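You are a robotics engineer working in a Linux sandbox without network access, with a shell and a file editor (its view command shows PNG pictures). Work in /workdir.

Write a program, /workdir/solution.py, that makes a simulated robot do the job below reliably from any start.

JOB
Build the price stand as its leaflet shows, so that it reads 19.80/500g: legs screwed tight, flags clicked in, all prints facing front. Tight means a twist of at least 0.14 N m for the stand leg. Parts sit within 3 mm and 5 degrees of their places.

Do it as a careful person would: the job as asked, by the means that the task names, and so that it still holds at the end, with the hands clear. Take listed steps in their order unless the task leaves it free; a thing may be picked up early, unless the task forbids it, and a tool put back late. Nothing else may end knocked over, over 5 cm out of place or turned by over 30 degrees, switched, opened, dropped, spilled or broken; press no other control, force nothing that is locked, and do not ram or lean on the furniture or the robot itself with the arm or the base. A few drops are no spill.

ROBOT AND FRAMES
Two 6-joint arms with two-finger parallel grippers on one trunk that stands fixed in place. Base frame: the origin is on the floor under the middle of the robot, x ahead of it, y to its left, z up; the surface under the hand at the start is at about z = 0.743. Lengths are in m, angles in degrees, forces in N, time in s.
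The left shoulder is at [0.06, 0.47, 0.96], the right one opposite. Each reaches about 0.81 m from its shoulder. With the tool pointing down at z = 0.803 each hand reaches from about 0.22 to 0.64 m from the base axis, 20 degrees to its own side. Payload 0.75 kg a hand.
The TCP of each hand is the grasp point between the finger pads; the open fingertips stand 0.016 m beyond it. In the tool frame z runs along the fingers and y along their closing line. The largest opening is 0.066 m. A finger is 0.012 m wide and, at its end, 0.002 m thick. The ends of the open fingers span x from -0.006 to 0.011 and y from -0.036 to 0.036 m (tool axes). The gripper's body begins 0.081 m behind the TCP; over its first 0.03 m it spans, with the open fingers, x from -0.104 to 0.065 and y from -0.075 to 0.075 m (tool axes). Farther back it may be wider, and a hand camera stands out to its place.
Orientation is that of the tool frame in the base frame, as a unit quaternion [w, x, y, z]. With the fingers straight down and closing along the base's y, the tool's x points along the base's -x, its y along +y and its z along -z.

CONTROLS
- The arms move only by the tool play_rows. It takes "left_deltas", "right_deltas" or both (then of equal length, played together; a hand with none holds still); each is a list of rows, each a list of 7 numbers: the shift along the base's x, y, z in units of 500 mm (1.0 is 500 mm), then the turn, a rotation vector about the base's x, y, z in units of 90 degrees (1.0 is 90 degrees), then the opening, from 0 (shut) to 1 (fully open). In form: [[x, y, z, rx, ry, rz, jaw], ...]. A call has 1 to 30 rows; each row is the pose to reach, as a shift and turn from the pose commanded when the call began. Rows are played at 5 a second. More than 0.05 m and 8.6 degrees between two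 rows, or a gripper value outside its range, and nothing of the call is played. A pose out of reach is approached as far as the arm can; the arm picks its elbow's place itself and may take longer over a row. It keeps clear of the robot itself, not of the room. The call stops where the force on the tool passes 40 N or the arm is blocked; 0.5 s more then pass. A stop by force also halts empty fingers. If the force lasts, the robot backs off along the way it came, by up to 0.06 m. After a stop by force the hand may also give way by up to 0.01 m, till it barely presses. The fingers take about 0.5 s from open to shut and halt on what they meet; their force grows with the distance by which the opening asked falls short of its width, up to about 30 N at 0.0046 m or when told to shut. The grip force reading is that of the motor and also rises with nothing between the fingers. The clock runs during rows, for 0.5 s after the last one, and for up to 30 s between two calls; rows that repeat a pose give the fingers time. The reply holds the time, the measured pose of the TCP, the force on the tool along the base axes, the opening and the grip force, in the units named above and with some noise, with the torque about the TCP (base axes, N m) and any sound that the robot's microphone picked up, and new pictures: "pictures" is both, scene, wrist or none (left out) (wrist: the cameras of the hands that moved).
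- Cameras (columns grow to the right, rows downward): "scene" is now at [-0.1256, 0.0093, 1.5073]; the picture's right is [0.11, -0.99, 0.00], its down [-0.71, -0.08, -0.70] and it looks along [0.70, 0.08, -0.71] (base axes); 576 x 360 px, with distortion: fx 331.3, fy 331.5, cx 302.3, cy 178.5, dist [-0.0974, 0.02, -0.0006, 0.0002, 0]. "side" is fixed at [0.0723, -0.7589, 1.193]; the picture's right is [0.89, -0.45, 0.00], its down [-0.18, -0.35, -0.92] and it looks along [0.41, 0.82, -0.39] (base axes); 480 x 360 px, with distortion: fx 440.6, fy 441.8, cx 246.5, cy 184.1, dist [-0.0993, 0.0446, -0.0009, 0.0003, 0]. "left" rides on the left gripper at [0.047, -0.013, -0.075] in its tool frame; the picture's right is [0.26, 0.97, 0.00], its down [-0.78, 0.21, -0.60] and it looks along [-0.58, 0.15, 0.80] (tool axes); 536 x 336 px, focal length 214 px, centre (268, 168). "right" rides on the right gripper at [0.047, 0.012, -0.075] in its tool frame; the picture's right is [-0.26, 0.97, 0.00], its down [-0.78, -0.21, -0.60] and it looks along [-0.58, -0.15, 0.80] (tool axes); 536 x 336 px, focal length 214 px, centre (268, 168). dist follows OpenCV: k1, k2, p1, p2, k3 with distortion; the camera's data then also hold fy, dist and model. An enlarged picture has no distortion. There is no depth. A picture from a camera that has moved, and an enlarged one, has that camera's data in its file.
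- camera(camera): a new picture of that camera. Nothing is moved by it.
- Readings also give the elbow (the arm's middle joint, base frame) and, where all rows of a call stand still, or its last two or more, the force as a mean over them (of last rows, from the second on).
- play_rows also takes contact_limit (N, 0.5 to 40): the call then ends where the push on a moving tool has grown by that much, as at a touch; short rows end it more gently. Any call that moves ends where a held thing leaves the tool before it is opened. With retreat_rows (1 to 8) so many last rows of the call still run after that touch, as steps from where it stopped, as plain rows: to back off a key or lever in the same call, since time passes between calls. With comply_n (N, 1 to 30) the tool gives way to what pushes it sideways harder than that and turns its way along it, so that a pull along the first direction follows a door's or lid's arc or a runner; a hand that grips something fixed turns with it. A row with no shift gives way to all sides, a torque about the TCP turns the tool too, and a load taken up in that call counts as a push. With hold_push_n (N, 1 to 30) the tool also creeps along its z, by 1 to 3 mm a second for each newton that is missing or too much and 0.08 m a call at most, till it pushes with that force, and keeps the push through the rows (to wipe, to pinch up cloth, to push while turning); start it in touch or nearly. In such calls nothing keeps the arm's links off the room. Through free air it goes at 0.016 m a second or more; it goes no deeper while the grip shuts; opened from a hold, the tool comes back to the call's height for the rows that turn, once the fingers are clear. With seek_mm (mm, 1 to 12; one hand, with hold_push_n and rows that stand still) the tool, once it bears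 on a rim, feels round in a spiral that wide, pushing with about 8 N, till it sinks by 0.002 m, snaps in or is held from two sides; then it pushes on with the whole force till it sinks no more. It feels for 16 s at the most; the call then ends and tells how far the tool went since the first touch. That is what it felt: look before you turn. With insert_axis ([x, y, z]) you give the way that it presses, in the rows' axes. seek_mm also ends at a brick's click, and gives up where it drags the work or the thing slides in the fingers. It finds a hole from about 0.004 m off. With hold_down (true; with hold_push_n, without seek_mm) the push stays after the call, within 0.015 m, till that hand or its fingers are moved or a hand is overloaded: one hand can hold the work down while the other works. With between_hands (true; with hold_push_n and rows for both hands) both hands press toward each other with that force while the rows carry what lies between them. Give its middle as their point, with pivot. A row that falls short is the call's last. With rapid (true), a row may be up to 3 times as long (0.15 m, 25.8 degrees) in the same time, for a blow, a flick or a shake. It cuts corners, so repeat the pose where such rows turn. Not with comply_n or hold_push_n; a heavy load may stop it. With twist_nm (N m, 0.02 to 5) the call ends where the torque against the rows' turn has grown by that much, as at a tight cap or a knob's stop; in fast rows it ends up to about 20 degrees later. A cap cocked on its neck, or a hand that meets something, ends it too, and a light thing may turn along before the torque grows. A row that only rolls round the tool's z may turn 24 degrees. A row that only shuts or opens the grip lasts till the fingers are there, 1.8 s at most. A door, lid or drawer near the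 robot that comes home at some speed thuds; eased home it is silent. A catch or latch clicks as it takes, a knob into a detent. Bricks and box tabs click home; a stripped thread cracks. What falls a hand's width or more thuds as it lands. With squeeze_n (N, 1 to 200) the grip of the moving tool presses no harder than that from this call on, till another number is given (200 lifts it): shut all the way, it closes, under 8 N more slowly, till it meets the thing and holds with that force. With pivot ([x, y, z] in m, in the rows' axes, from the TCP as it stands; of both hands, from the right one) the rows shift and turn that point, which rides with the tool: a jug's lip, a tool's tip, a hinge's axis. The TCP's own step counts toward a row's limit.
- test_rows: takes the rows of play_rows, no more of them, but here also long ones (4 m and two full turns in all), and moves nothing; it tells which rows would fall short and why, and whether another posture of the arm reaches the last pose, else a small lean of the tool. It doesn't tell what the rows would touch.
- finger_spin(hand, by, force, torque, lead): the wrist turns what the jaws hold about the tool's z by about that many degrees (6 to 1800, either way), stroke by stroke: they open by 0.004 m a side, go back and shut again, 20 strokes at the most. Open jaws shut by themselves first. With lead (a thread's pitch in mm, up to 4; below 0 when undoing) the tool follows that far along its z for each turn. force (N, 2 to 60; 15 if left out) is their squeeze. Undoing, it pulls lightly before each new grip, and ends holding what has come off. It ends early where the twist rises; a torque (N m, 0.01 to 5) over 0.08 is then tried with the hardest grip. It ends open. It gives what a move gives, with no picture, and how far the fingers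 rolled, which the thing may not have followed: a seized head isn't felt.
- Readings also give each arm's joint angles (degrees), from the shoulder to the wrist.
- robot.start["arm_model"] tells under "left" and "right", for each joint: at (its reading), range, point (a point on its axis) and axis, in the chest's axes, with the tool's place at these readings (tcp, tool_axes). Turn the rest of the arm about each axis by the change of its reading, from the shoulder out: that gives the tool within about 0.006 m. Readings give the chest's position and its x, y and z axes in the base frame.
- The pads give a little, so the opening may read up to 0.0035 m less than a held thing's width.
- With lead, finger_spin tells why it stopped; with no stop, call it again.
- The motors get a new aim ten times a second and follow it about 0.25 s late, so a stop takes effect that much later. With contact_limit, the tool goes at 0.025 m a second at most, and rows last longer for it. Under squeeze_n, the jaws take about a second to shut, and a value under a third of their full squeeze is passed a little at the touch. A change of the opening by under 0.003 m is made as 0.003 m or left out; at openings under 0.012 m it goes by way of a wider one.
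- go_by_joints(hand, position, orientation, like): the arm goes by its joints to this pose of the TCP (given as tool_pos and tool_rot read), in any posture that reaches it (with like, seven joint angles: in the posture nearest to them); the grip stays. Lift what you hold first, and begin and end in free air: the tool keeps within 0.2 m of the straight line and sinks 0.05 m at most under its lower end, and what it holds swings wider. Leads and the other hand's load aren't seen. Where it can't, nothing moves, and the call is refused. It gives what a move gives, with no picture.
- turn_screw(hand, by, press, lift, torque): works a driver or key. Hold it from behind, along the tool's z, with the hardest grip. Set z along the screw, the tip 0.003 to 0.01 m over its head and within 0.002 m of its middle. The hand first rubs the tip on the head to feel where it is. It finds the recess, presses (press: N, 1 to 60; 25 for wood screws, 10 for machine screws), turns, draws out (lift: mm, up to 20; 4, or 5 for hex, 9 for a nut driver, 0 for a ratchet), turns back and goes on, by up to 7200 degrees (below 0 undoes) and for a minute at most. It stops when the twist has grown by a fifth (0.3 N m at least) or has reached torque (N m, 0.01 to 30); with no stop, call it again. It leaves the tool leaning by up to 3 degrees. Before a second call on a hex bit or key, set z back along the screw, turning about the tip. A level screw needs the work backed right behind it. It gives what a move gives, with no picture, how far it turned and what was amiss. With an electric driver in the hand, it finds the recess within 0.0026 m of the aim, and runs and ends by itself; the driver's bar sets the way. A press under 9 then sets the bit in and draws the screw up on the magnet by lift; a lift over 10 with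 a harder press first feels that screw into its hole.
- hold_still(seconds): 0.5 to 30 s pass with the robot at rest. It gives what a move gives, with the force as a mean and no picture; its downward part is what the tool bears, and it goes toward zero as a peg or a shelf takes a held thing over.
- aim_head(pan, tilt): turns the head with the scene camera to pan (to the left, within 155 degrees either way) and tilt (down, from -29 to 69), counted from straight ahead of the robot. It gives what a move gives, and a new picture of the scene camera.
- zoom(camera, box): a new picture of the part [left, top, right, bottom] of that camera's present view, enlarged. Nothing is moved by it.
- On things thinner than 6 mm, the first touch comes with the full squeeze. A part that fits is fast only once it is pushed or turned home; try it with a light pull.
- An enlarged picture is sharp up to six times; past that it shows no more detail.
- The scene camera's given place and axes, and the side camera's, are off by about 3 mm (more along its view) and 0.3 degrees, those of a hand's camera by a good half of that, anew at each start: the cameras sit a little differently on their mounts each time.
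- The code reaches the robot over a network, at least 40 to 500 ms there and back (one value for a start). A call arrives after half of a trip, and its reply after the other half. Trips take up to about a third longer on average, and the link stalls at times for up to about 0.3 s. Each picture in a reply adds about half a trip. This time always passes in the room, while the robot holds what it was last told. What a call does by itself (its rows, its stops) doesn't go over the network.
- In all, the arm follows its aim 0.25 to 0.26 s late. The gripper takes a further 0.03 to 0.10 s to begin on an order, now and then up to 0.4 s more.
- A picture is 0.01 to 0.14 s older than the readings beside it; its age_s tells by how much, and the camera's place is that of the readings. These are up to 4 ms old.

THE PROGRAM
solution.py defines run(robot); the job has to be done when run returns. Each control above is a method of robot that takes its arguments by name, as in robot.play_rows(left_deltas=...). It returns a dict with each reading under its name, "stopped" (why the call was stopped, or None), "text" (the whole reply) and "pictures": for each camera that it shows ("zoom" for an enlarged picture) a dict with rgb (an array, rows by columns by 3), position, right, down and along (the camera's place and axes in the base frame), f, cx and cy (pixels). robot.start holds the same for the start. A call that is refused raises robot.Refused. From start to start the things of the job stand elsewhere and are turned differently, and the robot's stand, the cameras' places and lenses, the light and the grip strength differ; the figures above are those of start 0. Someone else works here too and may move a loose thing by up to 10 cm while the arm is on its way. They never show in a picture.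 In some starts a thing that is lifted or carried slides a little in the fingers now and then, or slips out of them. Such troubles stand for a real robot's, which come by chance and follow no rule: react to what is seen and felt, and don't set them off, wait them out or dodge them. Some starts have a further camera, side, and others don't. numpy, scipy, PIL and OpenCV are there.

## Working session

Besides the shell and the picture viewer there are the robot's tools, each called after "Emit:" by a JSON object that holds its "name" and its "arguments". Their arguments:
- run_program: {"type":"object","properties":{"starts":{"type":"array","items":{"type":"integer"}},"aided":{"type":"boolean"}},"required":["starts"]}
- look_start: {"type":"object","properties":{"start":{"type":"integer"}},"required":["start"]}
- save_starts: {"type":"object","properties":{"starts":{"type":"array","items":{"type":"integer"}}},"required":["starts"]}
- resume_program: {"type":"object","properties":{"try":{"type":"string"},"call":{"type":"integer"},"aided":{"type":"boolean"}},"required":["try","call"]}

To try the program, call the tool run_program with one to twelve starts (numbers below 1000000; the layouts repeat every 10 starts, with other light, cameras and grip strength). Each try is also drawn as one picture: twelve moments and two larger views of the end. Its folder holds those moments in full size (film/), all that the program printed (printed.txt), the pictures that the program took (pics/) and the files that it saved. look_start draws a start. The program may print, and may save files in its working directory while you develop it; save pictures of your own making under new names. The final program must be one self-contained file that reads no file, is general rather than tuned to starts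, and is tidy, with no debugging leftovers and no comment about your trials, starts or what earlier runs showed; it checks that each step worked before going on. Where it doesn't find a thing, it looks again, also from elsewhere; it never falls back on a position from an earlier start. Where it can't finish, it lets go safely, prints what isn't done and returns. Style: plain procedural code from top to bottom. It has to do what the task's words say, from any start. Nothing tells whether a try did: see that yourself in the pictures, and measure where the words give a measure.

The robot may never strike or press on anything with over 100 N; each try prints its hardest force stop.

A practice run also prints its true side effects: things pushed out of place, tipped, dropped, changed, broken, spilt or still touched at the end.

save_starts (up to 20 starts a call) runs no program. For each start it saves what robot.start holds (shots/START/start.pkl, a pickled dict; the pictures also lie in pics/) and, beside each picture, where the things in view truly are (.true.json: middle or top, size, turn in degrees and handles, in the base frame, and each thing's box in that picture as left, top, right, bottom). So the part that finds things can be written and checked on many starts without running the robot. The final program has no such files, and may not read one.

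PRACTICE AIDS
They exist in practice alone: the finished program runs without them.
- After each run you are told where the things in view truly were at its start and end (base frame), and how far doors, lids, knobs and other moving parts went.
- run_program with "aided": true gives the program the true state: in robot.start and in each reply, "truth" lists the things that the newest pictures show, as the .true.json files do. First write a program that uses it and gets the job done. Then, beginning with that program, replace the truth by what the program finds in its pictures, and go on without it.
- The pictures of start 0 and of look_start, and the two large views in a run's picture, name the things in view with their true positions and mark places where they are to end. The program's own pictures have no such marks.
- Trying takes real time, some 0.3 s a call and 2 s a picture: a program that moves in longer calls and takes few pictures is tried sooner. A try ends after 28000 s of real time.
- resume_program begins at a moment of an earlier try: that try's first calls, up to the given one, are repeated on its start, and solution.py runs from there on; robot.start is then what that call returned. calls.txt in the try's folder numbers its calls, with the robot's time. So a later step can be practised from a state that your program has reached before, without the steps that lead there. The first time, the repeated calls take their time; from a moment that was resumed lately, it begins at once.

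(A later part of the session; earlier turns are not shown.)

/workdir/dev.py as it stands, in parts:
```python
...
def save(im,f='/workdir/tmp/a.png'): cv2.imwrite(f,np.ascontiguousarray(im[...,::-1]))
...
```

View /workdir/runs/048_start254/film.png

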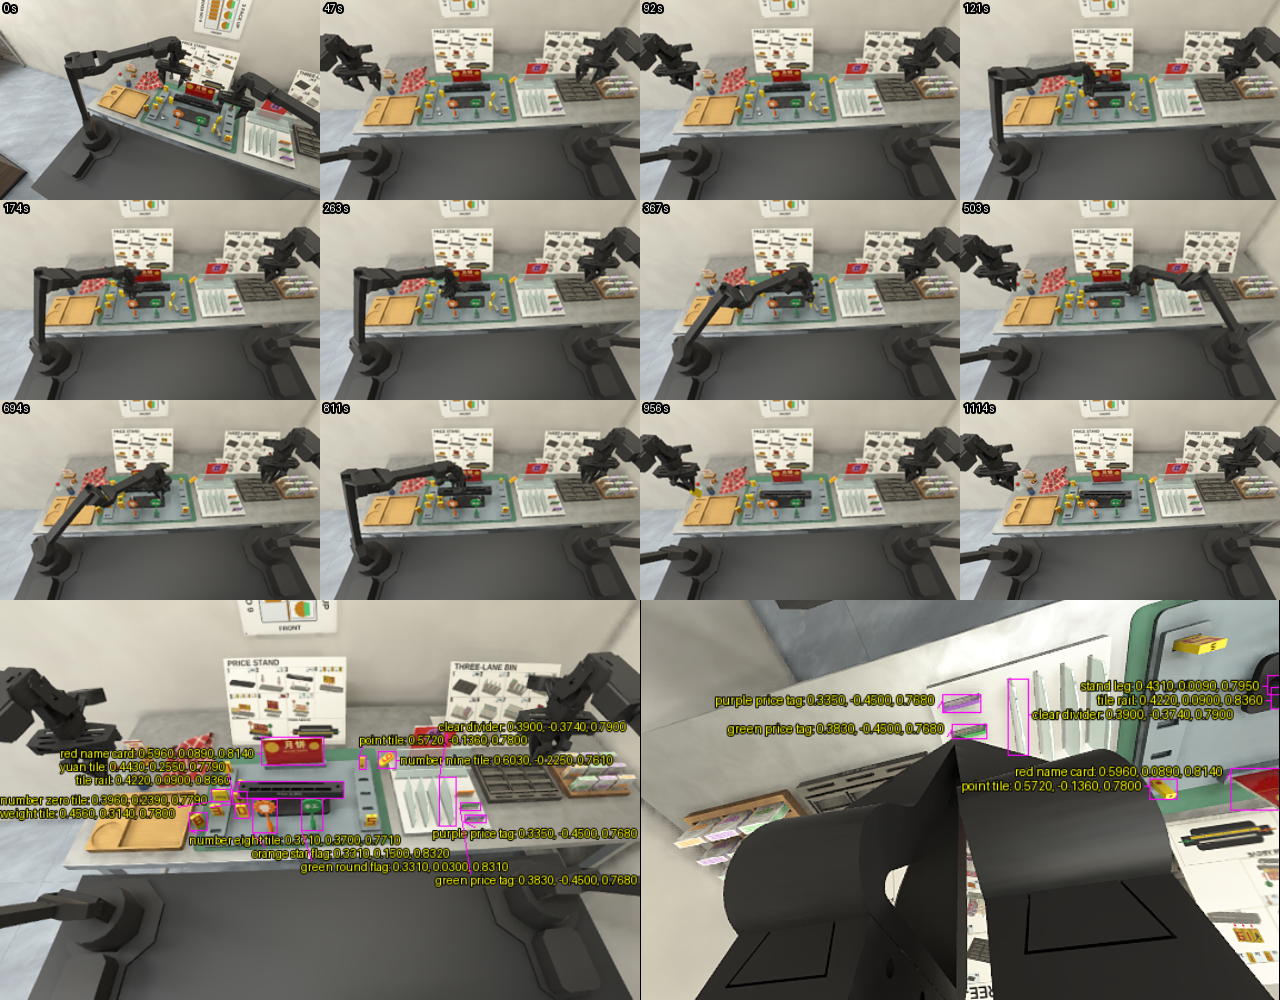

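```bash
cd /workdir; cat src/p6*.py
```

```text
# ---------------------------------------------------------------------------- looking round

SEARCH_ORDER = (["card"], ["star"], ["round"], ["rail"], ["foot"], ["tile44", "tile30", "tile16"],
                ["leg"])
# Points for a hand's camera to look at, each with the directions to look from.
VANTAGES = (((0, 170, 0), ((-0.1, 0.1, 1), (-0.4, 0.3, 1))),
            ((0, -170, 0), ((-0.1, -0.1, 1), (-0.4, -0.3, 1))),
            ((190, 0, 0), ((0.1, 0.3, 1), (0, 0.6, 1), (0, 0, 1), (-0.2, 0.9, 1))),
            ((190, 0, 0), ((0.1, -0.3, 1), (0, -0.6, 1), (-0.2, -0.9, 1))),
            ((0, 0, 0), ((0.3, 0.5, 1), (0.3, -0.5, 1), (0, 0.7, 1), (0, -0.7, 1))),
            ((-120, 0, 0), ((0.3, 0, 1), (0, 0, 1))),
            ((100, 290, 0), ((0, 0, 1), (-0.3, 0, 1))), ((100, -290, 0), ((0, 0, 1), (-0.3, 0, 1))))


def round_about(point, radius):
    return point + radius * np.vstack([np.eye(3), -np.eye(3)])


def look(camera, points, most=6.0, last=None):
    return track_all(snap(camera, box_round(camera, points, most)), last)


def inspect(name, hand):
    """Looks at a part with the head and a hand. False if they show that it is not there."""
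    points = round_about(middle(name), shape_of(name)["radius"] + 12)
    looks = [look(camera, points, 4, name) for camera in ("scene", hand + " camera")]
    return max((supports[name] for supports in looks if name in supports), default=1) > 0.55


def aim_head(point):
    """Turns the head to a point that is given in the robot's base frame."""
    way = point - 1000 * np.array(state["lens"]["scene"]["position"])
    reply = note(state["robot"].aim_head(pan=float(np.arctan2(way[1], way[0]) / DEG),
                                         tilt=float(np.arctan2(-way[2], np.hypot(*way[:2])) / DEG)))
    note_fixed_camera("scene", reply["pictures"]["scene"])


def find_board(near):
    """Looks for the board round a point of the base frame and ties the robot's base to it."""
    before = where("base")
    add_node("base", "board", np.eye(4))
    aim_head(near)
    view = snap("scene", (0, 0) + state["lens"]["scene"]["rgb"].shape[1::-1])
    edges = SHAPES["board"]["edges"]
    edges = edges[(edges[:, 8] > 0.9) & (edges[:, 2] < 13)][::30]

    def score(d, cov):
        T = pose(d[:, :3], rot(d[:, 3:]))
        on, along = (project(view, apply(T, edges[:, :3] + k * edges[:, 3:6]))[0] for k in (0, 1))
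        return edge_agreement(view, on, unit(along - on), 2.0 if cov is None else 1.0).mean(1)

    grid = np.meshgrid(np.arange(-135, 180, 9), np.arange(-270, 270, 9), 0, 0, 0,
                       np.arange(-15, 16, 2.5))
    grid = np.reshape(grid, (6, -1)).T * LOOSE + np.r_[near, 0, 0, 0]
    scores = np.concatenate([score(d, None) for d in np.array_split(grid, 20)])
    cov = np.diag((LOOSE * (6, 6, 6, 0, 0, 1.2)) ** 2)
    tries = np.array([search(score, grid[k], cov, 4, 100) for k in np.argsort(-scores)[:12]])
    d = tries[score(tries, cov).argmax()]
    add_node("base", "board", inv(pose(d[:3], rot(d[3:]))))
    loosen("base", LOOSE * (8, 8, 4, 0.05, 0.05, 1), np.eye(4))
    view["balls"] = robot_balls()
    fit = track(view, "board")
    if not fit or fit["support"] < 0.6:
        nodes["base"]["T"] = before
        return False
    for x in (-90, 90):
        for y in (-140, 140):
            track(snap("scene", box_round("scene", round_about(np.array([x, y, 0]), 130))), "board")
    return True


def look_from(point, directions, distance=290):
    """Takes a free hand's camera to where it sees a point clear of its fingers."""
    options, boxes = [], obstacles()
    for hand in (hand for hand in HANDS if not arms[hand]["held"]):
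        for k, direction in enumerate(unit(np.array(directions, float))):
            across = unit(np.cross(direction, (0.3, 1, 0.1)))
            axes = np.c_[across, np.cross(across, direction), -direction]
            eye = pose(point + distance * direction, axes)
            eyes = eye @ turn(EZ, np.arange(0, 360, 15) * DEG) @ turn(EX, -14 * DEG)
            tools = eyes @ inv(nodes[hand + " camera"]["T"])
            q = joints_at(hand, tools)
            fine = joint_room(q) > 3 * DEG
            if fine.any():
                room = clearance(hand, q[fine], tool_balls(hand, 10), boxes, False)
                effort = np.abs(q[fine] - arms[hand]["q"]).sum(1) / 8
                cost = k + effort - SIDE[hand] * point[1] / 200
                options += [(c, hand, T) for c, T, r in zip(cost, tools[fine], room) if r > 25]
    for _, hand, T in sorted(options, key=lambda option: option[0])[:4]:
        make_room(hand)
        arms[hand]["jaw"] = 0.0
        if travel(hand, T):
            return hand + " camera"
    return None


def all_in_place():
    """Looks over the board and its loose parts with the head, and marks those that have gone."""
    view = snap("scene", box_round("scene", WORK_AREA))
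    fit = track(view, "board")
    if fit and fit["count"] > 100 and fit["support"] < 0.5:
        state["search"] = True
        return False
    for name in [name for name in parts if known(name) and not held(name)
                 and (parent_of(name) == "board" or name == "rail")]:
        still = np.diag((0.3 * SLIDING) ** 2)
        fit = fit_edges([view], printed_shape(name), where(name), middle(name), still,
                        screens(name))
        if fit and fit["support"] < 0.7:
            if look("scene", corners(name), 5, name).get(name, 1) < 0.5:
                lose(name)
    return not state["search"]


def lose(name):
    """Notes that a part is not where it was thought to be, and has to be looked for."""
    if held(name):
        arms[parent_of(name)]["held"] = None
        drop_part(name)
    else:
        parts[name]["lost"] = True
    state["search"] = True


def survey(least=0):
    """Looks for all missing parts: with the head, and then with the hands from other places."""
    for hand in HANDS:
        park(hand)
    fit = track(snap("scene", box_round("scene", WORK_AREA)), "board")
    if not fit or fit["support"] < 0.6:
        find_board(inv(where("base"))[:3, 3])
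    all_in_place()
    views = [("scene", WORK_AREA.mean(0), WORK_AREA)] * any(map(missing, COUNTS))
    for k in range(len(VANTAGES) + 1):
        for camera, point, region in views:
            view = snap(camera, box_round(camera, region))
            track_all(view)
            for kinds in SEARCH_ORDER:
                find_in(view, kinds, point)
        if k == len(VANTAGES) or (k >= least and not any(map(missing, COUNTS))):
            break
        point = np.array(VANTAGES[k][0], float)
        camera = look_from(point, VANTAGES[k][1])
        views = [(camera, point, round_about(point, 170))] * bool(camera)
    state["search"] = False


# ---------------------------------------------------------------------------- taking and putting

def holds(name):
    """Tells whether a part is still between the fingers, and gives it up for lost if not."""
    opening = arms[parent_of(name)]["opening"]
    if opening < max(parts[name]["width"] - 6, 1.5):
        lose(name)
    return name in parts


def shut_on(name, hand, width, grasp, square):
    """Shuts the fingers. A part that they meet swings from the grasp's angle to the square one."""
    arm, shift = arms[hand], (inv(where(hand)) @ where(name) @ grasp)[:3, 3] * (1, 0, 1)
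    set_jaw(hand, 0)
    if not max(width - 4.5, 1.5) < arm["opening"] < width + 6:
        set_jaw(hand, width + 2 * FINGER_GAP + 4)
        lose(name)
        return False
    part = parts[name]
    part.update({"width": width, "came from": (parent_of(name), nodes[name]["T"], part["seated"])})
    put_part(name, part["kind"], where(hand) @ pose(shift) @ inv(square),
             LOOSE * (1.5, 0.6, 1.5, 2, 4, 2), hand, where(hand) @ pose(FINGERTIP))
    arm.update(held=name, aim=None)
    return True


def grip(name, step, still_right=lambda: True):
    """Brings a hand's fingers round a part, looking on the way, and shuts them on it."""
    hand, arm, start = step["hand"], arms[step["hand"]], where(name)
    grasp, square = inv(start) @ step["tool"], inv(start) @ step["square"]

    def tool(back):
        return where(name) @ grasp @ up(-back)

    def still_good():
        if not inspect(name, hand):
            lose(name)
        if not known(name) or not still_right() or angle(inv(start) @ where(name)) > 1:
            return False
        way, balls = joints_at(hand, tool(np.array([0, 8, 16, 30]))), tool_balls(hand, arm["jaw"])
        return (joint_room(way).min() > -3 * DEG
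                and clearance(hand, way, balls, obstacles([name]), False).min() > -1.5)

    def move_to(back):
        return advance(hand, tool(back)) and still_good()

    def correct(back, tolerance):
        return miss_of(hand, tool(back)) < tolerance or move_to(back)

    parts[name]["failed grasps"].append((hand, step["tool"]))
    make_room(hand)
    arm["jaw"] = min(step["width"] + 2 * FINGER_GAP, FULL_OPENING)
    if not travel(hand, tool(BACK_OFF)) or not all_in_place():
        return False
    if (still_good() and correct(BACK_OFF, 4.5) and move_to(16) and correct(16, 4.5)
            and move_to(0) and correct(0, 1.4)
            and shut_on(name, hand, step["width"], grasp, square)):
        return True
    slide(hand, where(hand) @ up((inv(where(hand)) @ step["tool"])[2, 3] - BACK_OFF), 8)
    return False


def take(name, step, still_right):
    """Grips a part and lifts it; a part that does not come is let go again."""
    hand = step["hand"]
    if not grip(name, step, still_right):
        return False
    start = where(hand)
    slide(hand, up(LIFT) @ start)
    if not holds(name):
        return False
    if where(hand)[2, 3] < start[2, 3] + LIFT / 2:
        slide(hand, start, free=False)
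        let_go(name, *parts[name]["came from"])
        return False
    parts[name]["failed grasps"] = []
    inspect(name, hand)
    return True


def best_alike(name, goal):
    """Of the poses that are as good as the goal, the one that suits the holding hand best."""
    hand, options = parent_of(name), alike(parts[name]["kind"], goal)
    widths, leeway = np.outer((parts[name]["width"], HELD_LEEWAY), np.ones(len(options)))
    costs = stance_costs(hand, options @ inv(nodes[name]["T"]), widths, leeway, obstacles([name]))
    return options[costs.argmin()]


def guard_rail(hand):
    """Holds shut fingers just over the end tile on a hand's own side, so that the rail cannot tip
    off its legs when the other hand pushes on its far end."""
    tile, angles = part_for("yuan" if hand == "left" else "weight"), np.arange(-60, 61, 10) * DEG
    leans = pose(R=rot([(x, y, 0) for x in angles for y in angles]))[:, None]
    ways = (leans @ turn(EY, np.pi) @ turn(EZ, np.arange(0, 360, 30) * DEG)).reshape(-1, 4, 4)
    spot = pose((POCKET_X, 100 * SIDE[hand], RAIL_TOP - POCKET_DEPTH + 56 + GUARD_GAP))
    ways = spot @ up(5 * np.abs(ways[:, 2, 0])) @ ways @ pose(-FINGERTIP)
    shut, leeway = np.outer((-2 * FINGER_GAP, 0), np.ones(len(ways)))
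    costs = stance_costs(hand, where("rail") @ ways, shut, leeway, obstacles([tile]))
    way, arms[hand]["jaw"] = ways[costs.argmin()], 0.0
    if np.isfinite(costs.min()) and travel(hand, where("rail") @ way @ up(-BACK_OFF)):
        for back in (16, 0):
            look(hand + " camera", round_about(apply(where("rail"), spot[:3, 3]), 70), 4)
            slide(hand, where("rail") @ way @ up(-back))


def put(name, parent, place, depth):
    """Lowers the held part into its place, which lies so deep under a rim, and lets it go."""
    hand, end = parent_of(name), shape_of(name)["corners"][::2]
    parts[name]["failed places"].append(where(parent) @ place)
    place = inv(where(parent)) @ best_alike(name, where(parent) @ place)

    def tool(height):
        return where(parent) @ up(height) @ place @ inv(nodes[name]["T"])

    def offset():
        return (apply(inv(where(parent)) @ where(name), end) - apply(place, end)).mean(0)

    def watch():
        """Looks how the part lies in the fingers and over its place. False if it is gone."""
        if name not in parts or not holds(name):
            return False
        loosen(name, LOOSE * (0.2, 0, 0.2, 0, 0.4, 0), where(hand) @ pose(FINGERTIP))
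        spot = apply(where(parent) @ up(depth) @ place, end)
        points = np.vstack([round_about(spot.mean(0), 35), spot, corners(name)])
        for camera in ("scene", hand + " camera"):
            look(camera, points, 5, name)
        return True

    def lower(height, reach):
        """Goes down to a height over the place, and feels round if something bears the part."""
        slide(hand, tool(height), 3, free=False)
        if depth and holds(name) and offset()[2] > max(height + 3.5, 3.5):
            turns, radii = np.arange(18) * np.pi / 4, np.r_[np.linspace(0.5, reach, 16), 1, 0]
            ring = pose(np.c_[radii * np.cos(turns), radii * np.sin(turns), 0 * radii])
            postures = trimmed(hand, ring @ tool(offset()[2] - 5))
            if joint_room(postures).min() > -4 * DEG:
                follow(hand, postures, free=False)
            if parent != "board":
                loosen("foot", 0.5 * SLIDING)
        return name in parts and holds(name) and offset()[2] < max(height + 4, 4)

    make_room(hand)
    arrived = travel(hand, tool(depth + 20))
    if not holds(name) or not arrived or not all_in_place() or not watch():
        return False
    if parent == "rail" and SIDE[hand] * place[1, 3] > HOLE_Y - 5 and not arms[OTHER[hand]]["held"]:
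        guard_rail(OTHER[hand])
    for attempt in range(6 if depth else 2):
        for k in range(3):
            if not slide(hand, tool(depth + 3), 5, hop=5 * (k + attempt > 0)) or not watch():
                return False
            if np.hypot(*offset()[:2]) < (0.9 if depth else 3):
                break
        stages = (depth - 7, -3) if depth else (-2,)
        down = all(lower(height, 2 + attempt / 3) for height in stages)
        if not watch():
            slide(hand, where(hand) @ up(-BACK_OFF), 8)
            return False
        if down and offset()[2] < 4:
            parts[name]["failed places"] = []
            let_go(name, parent, place, depth > 0)
            return True
    slide(hand, tool(depth + 20))
    return False


def let_go(name, parent, place, seated):
    """Stops pushing, opens the fingers and backs off; then looks whether the part has stayed."""
    hand, arm = parent_of(name), arms[parent_of(name)]
    send({hand: [command_for(hand, stance(hand))]})
    pin_down(name, parent, place, seated)
    if parent != "board":
        loosen("foot", 0.3 * SLIDING)
    arm["held"] = None
    set_jaw(hand, parts[name]["width"] + 2 * FINGER_GAP + 12 * (name == "card"))
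    slide(hand, where(hand) @ up(-BACK_OFF), 8)
    if not inspect(name, hand):
        lose(name)


def put_back(name):
    """For want of a better place, puts a part where it came from, or else down right below."""
    hand, (parent, place, seated) = parent_of(name), parts[name]["came from"]
    end = heel(parts[name]["kind"], where(parent) @ place)[:3, 3]
    depth = max(terrain(end[None], [parent])[0] - end[2], 6) if seated else 0
    for _ in range(3):
        if held(name) and state["search"]:
            survey()
        if held(name):
            put(name, parent, place, depth)
    if held(name):
        ends, others = corners(name), [other for other in parts if not held(other)]
        points = np.vstack([ends, (ends[:, None] + ends).reshape(-1, 3) / 2])
        slide(hand, up((terrain(points, others) - points[:, 2]).max()) @ where(hand), 4, free=False)
        let_go(name, "board", where(name), False)


# ---------------------------------------------------------------------------- screwing
# The twist that is read includes the wrist's own friction, so it has to lie well over the
# 0.14 N m asked for. A leg is run down by its shaft; its wide flange lets the fingers twist harder.

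TIGHT_TWIST, SCREW_PUSH, SCREW_GAP = 0.24, 4.0, 12.0
SHAFT, FLANGE = dict(height=38, width=18, step=7.5), dict(height=11, width=28, step=2.5)


def stroke_options(name, axis, hold):
    """The longest clockwise stroke about a leg: its hand and tool poses about the leg's axis."""
    boxes, best = obstacles([name]), (0, None, None)
    yaws = turn(EZ, -np.arange(0, 720, hold["step"]) * DEG)
    for hand in HANDS:
        balls = tool_balls(hand, hold["width"] + SCREW_GAP)
        for tilt in (0, -7, 7, -14, 14, -22, 22, -30, 30):
            tools = yaws @ up(hold["height"]) @ turn(EY, (180 + tilt) * DEG)
            tools = tools @ pose(-FINGERTIP + 5 * EZ)
            q = joints_at(hand, axis @ tools)
            fine = joint_room(q) > 2 * DEG
            if fine.any():
                fine[fine] = clearance(hand, q[fine], balls, boxes, False) > 2.5
            first = 0
            for k in range(1, len(q)):
                if not (fine[k] and fine[k - 1] and np.abs(q[k] - q[k - 1]).max() < 15 * DEG):
                    first = k
                worth = min(k - first, 32) / (1 + abs(tilt) / 12)
                if worth > best[0] and k - first > 8:
                    best = (worth, hand, tools[first:k + 1])
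    return best[1:]


def stroke(hand, tools, **options):
    """Turns a hand through these poses while it pushes down. Tells whether it was stopped."""
    postures = trimmed(hand, tools)
    if joint_room(postures).min() < -4 * DEG:
        return True
    commands = commands_along(hand, postures, -SCREW_PUSH * EZ)
    arms[hand]["aim"] = None
    return bool(send({hand: commands + commands[-1:]}, **options))


def tighten(hand, axis):
    """Turns on by small steps. Returns the greatest twist that the hand has kept up, in N m."""
    most = 0
    for _ in range(5):
        stroke(hand, (axis @ turn(EZ, -3.5 * DEG) @ inv(axis) @ where(hand))[None])
        replies = [note(state["robot"].hold_still(seconds=0.5)) for _ in range(2)]
        moment = np.mean([reply[hand + "_moment"] for reply in replies], 0)
        most = max(most, -moment @ links(hand, arms[hand]["q"])[6][:3, 2])
        if most > TIGHT_TWIST + 0.02:
            break
    return most


def wind(name, stud, hold):
    """Turns a leg, stroke by stroke, till it sits on the foot. Returns the twist that it bore."""
    def axis():
        return pose(apply(where("foot"), (0, stud, FOOT_TOP + 1)))

    hand, tools = stroke_options(name, axis(), hold)
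    if hand is None:
        return 0
    arm, opening, turned, most, seated = arms[hand], hold["width"] + SCREW_GAP, 0, 0, False
    make_room(hand)
    arm["jaw"] = opening
    if not travel(hand, axis() @ tools[0] @ up(-BACK_OFF)) or not all_in_place():
        return 0
    if not inspect(name, hand):
        lose(name)
        return 0
    slide(hand, axis() @ tools[0] @ up(-16))
    while not seated and turned < 2200:
        inspect(name, hand)
        if not advance(hand, axis() @ tools[0]):
            break
        set_jaw(hand, 0)
        if not -5 < arm["opening"] - hold["width"] < 3:
            set_jaw(hand, opening)
            lose(name)
            break
        stopped = stroke(hand, axis() @ tools[1:], twist_nm=0.09)
        most = tighten(hand, axis()) if stopped else 0
        k = angle(inv(axis() @ tools) @ where(hand)).argmin()
        turned += max(k * hold["step"], 150)
        set_jaw(hand, opening)
        loosen(name, LOOSE * (0.1, 0.1, 1.2, 0.3, 0.3, 0))
        loosen("foot", 1.5 * SLIDING)
        if stopped:
            inspect(name, hand)
        height = nodes[name]["T"][2, 3] - FOOT_TOP
        seated = most > 0.11 and height < 2.2
        postures = trimmed(hand, axis() @ tools[k::-1])
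        if not seated and (joint_room(postures).min() < -4 * DEG or not follow(hand, postures)):
            break
    slide(hand, where(hand) @ up(-BACK_OFF - 15), 8)
    return most * seated


def screw(name, stud):
    return any(known(name) and wind(name, stud, hold) > TIGHT_TWIST
               for hold in (SHAFT, FLANGE, FLANGE))


# ---------------------------------------------------------------------------- clicking the flags in

def click_flags():
    """Pushes both flags down at once, since a push on one end alone would tip the rail."""
    def height(name):
        return (inv(where("rail")) @ where(name))[2, 3]

    flags = dict(zip(HANDS, ("star", "round") if where("rail")[1, 1] > 0 else ("round", "star")))
    knocks, pushed = state["knocks"], False
    for h, (hand, name) in enumerate(flags.items()):
        place = where("rail") @ PLACES[name][1]
        costs, tools, _ = grasp_costs(GRASPS[name], place, obstacles([name]))
        k = costs[h].argmin()
        tool = where(name) @ inv(place) @ tools[h, k]
        step = dict(hand=hand, tool=tool, square=tool, width=GRASPS[name]["width"][k])
        if not np.isfinite(costs[h, k]) or not grip(name, step):
            break
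        upright = pose((0, PLACES[name][1][1, 3], height(name)))
        slide(hand, where("rail") @ upright @ inv(nodes[name]["T"]), 3, free=False)
    else:
        postures, pushed = {hand: arms[hand]["q"] for hand in HANDS}, True
        for force in range(6, 63, 4):
            if (state["snaps"] < 2 or force < 20) and state["knocks"] < knocks + 3:
                send({hand: [command_for(hand, q, 0, -force * EZ)] * 2
                      for hand, q in postures.items()})
        send({hand: [command_for(hand, arms[hand]["q"])] * 2 for hand in HANDS})
    for name in flags.values():
        if held(name) and holds(name):
            look("scene", corners(name), 5, name)
            if height(name) < RAIL_TOP + 7:
                let_go(name, "rail", up(-1) @ PLACES[name][1], True)
    down = all(known(name) and height(name) < RAIL_TOP + 1 for name in flags.values())
    return pushed and (state["snaps"] >= 2 or down)


# ---------------------------------------------------------------------------- the card's lean

MOST_LEAN = 1.6


def card_lean():
    """Looks afresh how far the card's middle is behind the middle of its slot."""
    pin_down("card", "rail", PLACES["card"][1], True)
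    if look("scene", round_about(middle("card"), 130), 5, "card").get("card", 0) < 0.55:
        lose("card")
    return apply(inv(where("rail")), middle("card"))[0] - SLOT_X


def straighten_card():
    """The card can lean in its slot. Fingers that nearly shut round its top stand it upright;
    if it tips over again as they open, they try a little farther to the other side."""
    place = where("rail") @ PLACES["card"][1]
    costs, tools, _ = grasp_costs(GRASPS["card"], place, obstacles(["card"]))
    h, k = np.unravel_index(costs.argmin(), costs.shape)
    hand, grasp = HANDS[h], inv(where("rail")) @ tools[h, k]
    make_room(hand)
    arms[hand]["jaw"] = 32.0
    if not np.isfinite(costs[h, k]) or not travel(hand, tools[h, k] @ up(-BACK_OFF)):
        return
    if all(inspect("card", hand) and slide(hand, where("rail") @ grasp @ up(-back))
           for back in (22, 0)):
        shift = 0
        for opening in (16, 11):
            set_jaw(hand, opening)
        for _ in range(8):
            for opening in (6.5, 11):
                set_jaw(hand, opening)
                note(state["robot"].hold_still(seconds=1))
            lean = card_lean()
            if not 0.6 < abs(lean) < 4:
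                break
            shift -= 0.5 * np.sign(lean)
            slide(hand, where("rail") @ pose(shift * EX) @ grasp, 1)
        set_jaw(hand, 32)
    slide(hand, where("rail") @ grasp @ up(-BACK_OFF), 8)


def stand_card_upright():
    for _ in range(4):
        if not is_seated("card") or abs(card_lean()) < MOST_LEAN:
            return is_seated("card")
        straighten_card()
    return is_seated("card") and abs(card_lean()) < MOST_LEAN
```

```bash
cd /workdir; awk '$1>=345 && $1<=425' runs/048_start254/calls.txt | grep -v zoom | tr '\n' ';'; echo; ls runs/048_start254/pics | grep png | awk -F_ '$1>=370' | tr '\n' ' '; cat mont.py | head -30
```

```text
345 757.0 s play_rows;346 758.3 s go_by_joints;347 759.6 s play_rows;348 761.1 s hold_still;349 762.5 s hold_still;350 763.9 s play_rows;351 765.4 s hold_still;352 766.8 s hold_still;353 768.2 s play_rows;354 769.6 s hold_still;355 771.1 s hold_still;356 772.8 s play_rows;359 777.7 s play_rows;360 781.4 s play_rows;364 785.7 s play_rows;367 790.1 s play_rows;370 794.1 s play_rows;373 797.6 s play_rows;376 801.1 s play_rows;377 804.2 s play_rows;380 809.6 s play_rows;384 814.7 s play_rows;387 818.9 s play_rows;388 821.2 s play_rows;391 824.2 s play_rows;392 825.7 s play_rows;393 828.7 s play_rows;396 834.0 s play_rows;402 840.7 s play_rows;405 844.6 s play_rows;408 847.9 s play_rows;409 850.9 s play_rows;412 856.7 s play_rows;416 863.7 s play_rows;425 872.7 s go_by_joints;
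377_zoom.png 378_zoom.png 387_zoom.png 388_zoom.png 404_zoom.png 405_zoom.png 408_zoom.png 409_zoom.png 410_zoom.png 412_zoom.png 413_zoom.png 415_zoom.png 416_zoom.png 418_zoom.png 419_zoom.png 421_zoom.png 422_zoom.png 425_zoom.png 426_zoom.png 428_zoom.png 429_zoom.png 431_zoom.png 433_zoom.png 434_zoom.png 437_zoom.png 438_zoom.png 442_zoom.png 443_zoom.png 445_zoom.png 446_zoom.png 447_zoom.png 448_zoom.png 449_zoom.png 451_zoom.png 452_zoom.png 454_zoom.png 455_zoom.png 458_zoom.png 459_zoom.png 462_zoom.png 463_zoom.png 464_zoom.png 466_zoom.png 467_zoom.png 468_zoom.png 469_zoom.png 470_zoom.png 471_zoom.png 472_zoom.png 473_zoom.png 476_zoom.png 478_zoom.png 479_zoom.png 480_zoom.png 481_zoom.png 482_zoom.png 483_zoom.png 485_zoom.png 486_zoom.png 487_zoom.png 489_zoom.png 492_zoom.png 495_zoom.png 496_zoom.png 498_zoom.png 499_zoom.png 500_zoom.png 501_zoom.png 502_zoom.png 503_zoom.png 505_zoom.png 507_zoom.png 508_zoom.png 511_zoom.png 512_zoom.png 513_zoom.png 516_zoom.png 517_zoom.png 518_zoom.png 519_zoom.png 520_zoom.png 521_zoom.png 523_zoom.png 525_zoom.png 526_zoom.png 527_zoom.png 528_zoom.png 529_zoom.png 530_zoom.png 532_zoom.png 533_zoom.png 534_zoom.png 535_zoom.png 537_zoom.png 539_zoom.png 542_zoom.png 543_zoom.png 546_zoom.png 547_zoom.png 548_zoom.png 549_zoom.png 550_zoom.png 551_zoom.png 553_zoom.png 555_zoom.png 556_zoom.png 559_zoom.png 560_zoom.png 561_zoom.png 566_zoom.png 567_zoom.png 569_zoom.png 570_zoom.png 571_zoom.png 572_zoom.png 573_zoom.png 574_zoom.png 575_zoom.png 576_zoom.png 578_zoom.png 579_zoom.png 580_zoom.png 582_zoom.png 583_zoom.png 586_zoom.png 589_zoom.png 592_zoom.png 593_zoom.png 594_zoom.png import sys
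from PIL import Image
def mont(files, out, cols=2, scale=1.0):
    ims=[Image.open(f).convert('RGB') for f in files]
    ims=[i.resize((int(i.width*scale),int(i.height*scale)),Image.LANCZOS) for i in ims]
    w=max(i.width for i in ims); h=max(i.height for i in ims)
    rows=(len(ims)+cols-1)//cols
    M=Image.new('RGB',(w*cols,h*rows))
    for k,i in enumerate(ims): M.paste(i,((k%cols)*w,(k//cols)*h))
    M.save(out)
if __name__=='__main__':
    mont(sys.argv[4:],sys.argv[1],int(sys.argv[2]),float(sys.argv[3]))
```

View /workdir/tmp/end.png

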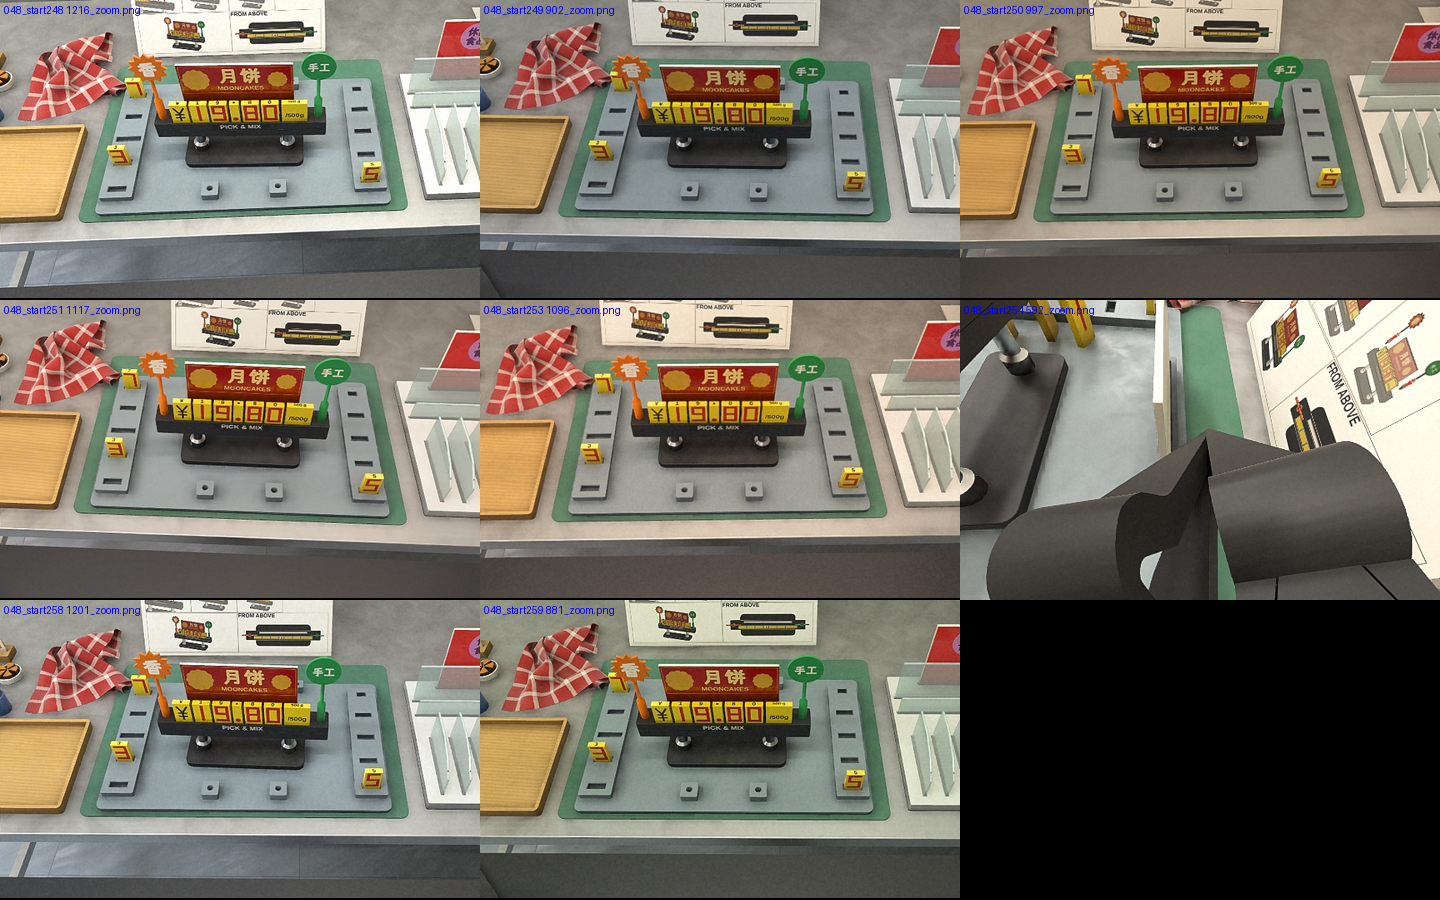

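```bash
cd /workdir; cat > tmp/seq.py <<'E'
import sys,glob,json
from PIL import Image, ImageDraw
run,a,b,out=sys.argv[1],int(sys.argv[2]),int(sys.argv[3]),sys.argv[4]
cols=int(sys.argv[5]) if len(sys.argv)>5 else 4
W=1600//cols;H=W*10//16
fs=sorted((int(f.split('/')[-1].split('_')[0]),f) for f in glob.glob(f'runs/{run}/pics/*.png'))
fs=[(n,f) for n,f in fs if a<=n<=b]
M=Image.new('RGB',(W*cols,H*((len(fs)+cols-1)//cols)))
for k,(n,f) in enumerate(fs):
    i=Image.open(f).convert('RGB'); i.thumbnail((W,H),Image.LANCZOS)
    ImageDraw.Draw(i).text((3,3),str(n),fill=(0,0,255))
    M.paste(i,((k%cols)*W,(k//cols)*H))
M.save(out)
E
python3 tmp/seq.py 048_start254 412 452 tmp/s.png 4
```

```text
(no output)
```

View /workdir/tmp/s.png

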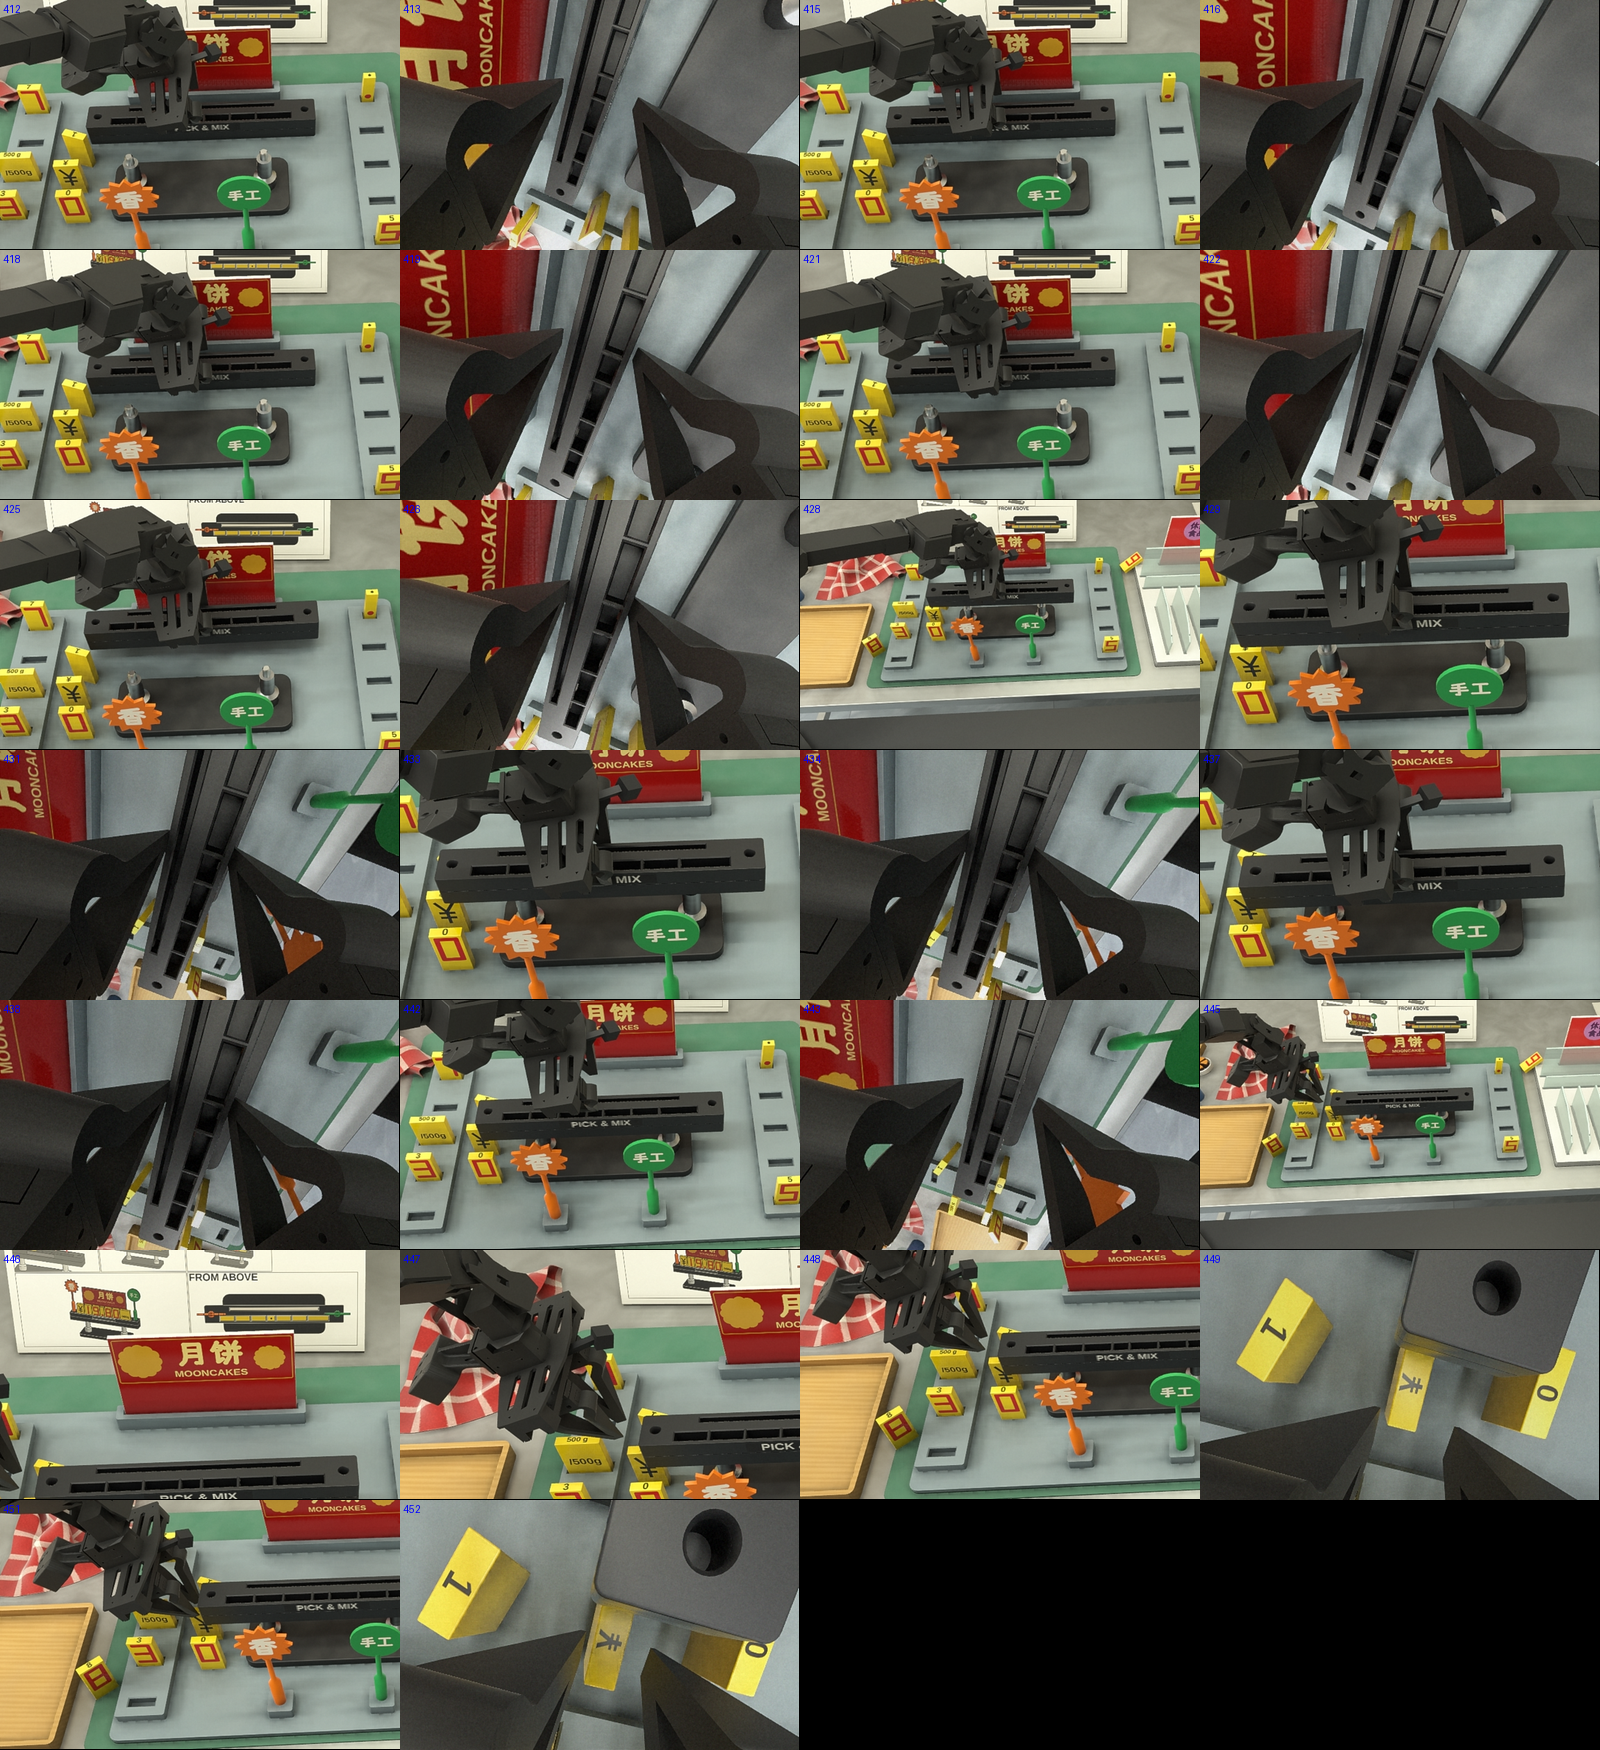

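```bash
cd /workdir; python3 tmp/seq.py 048_start254 454 487 tmp/s.png 4
```

```text
(no output)
```

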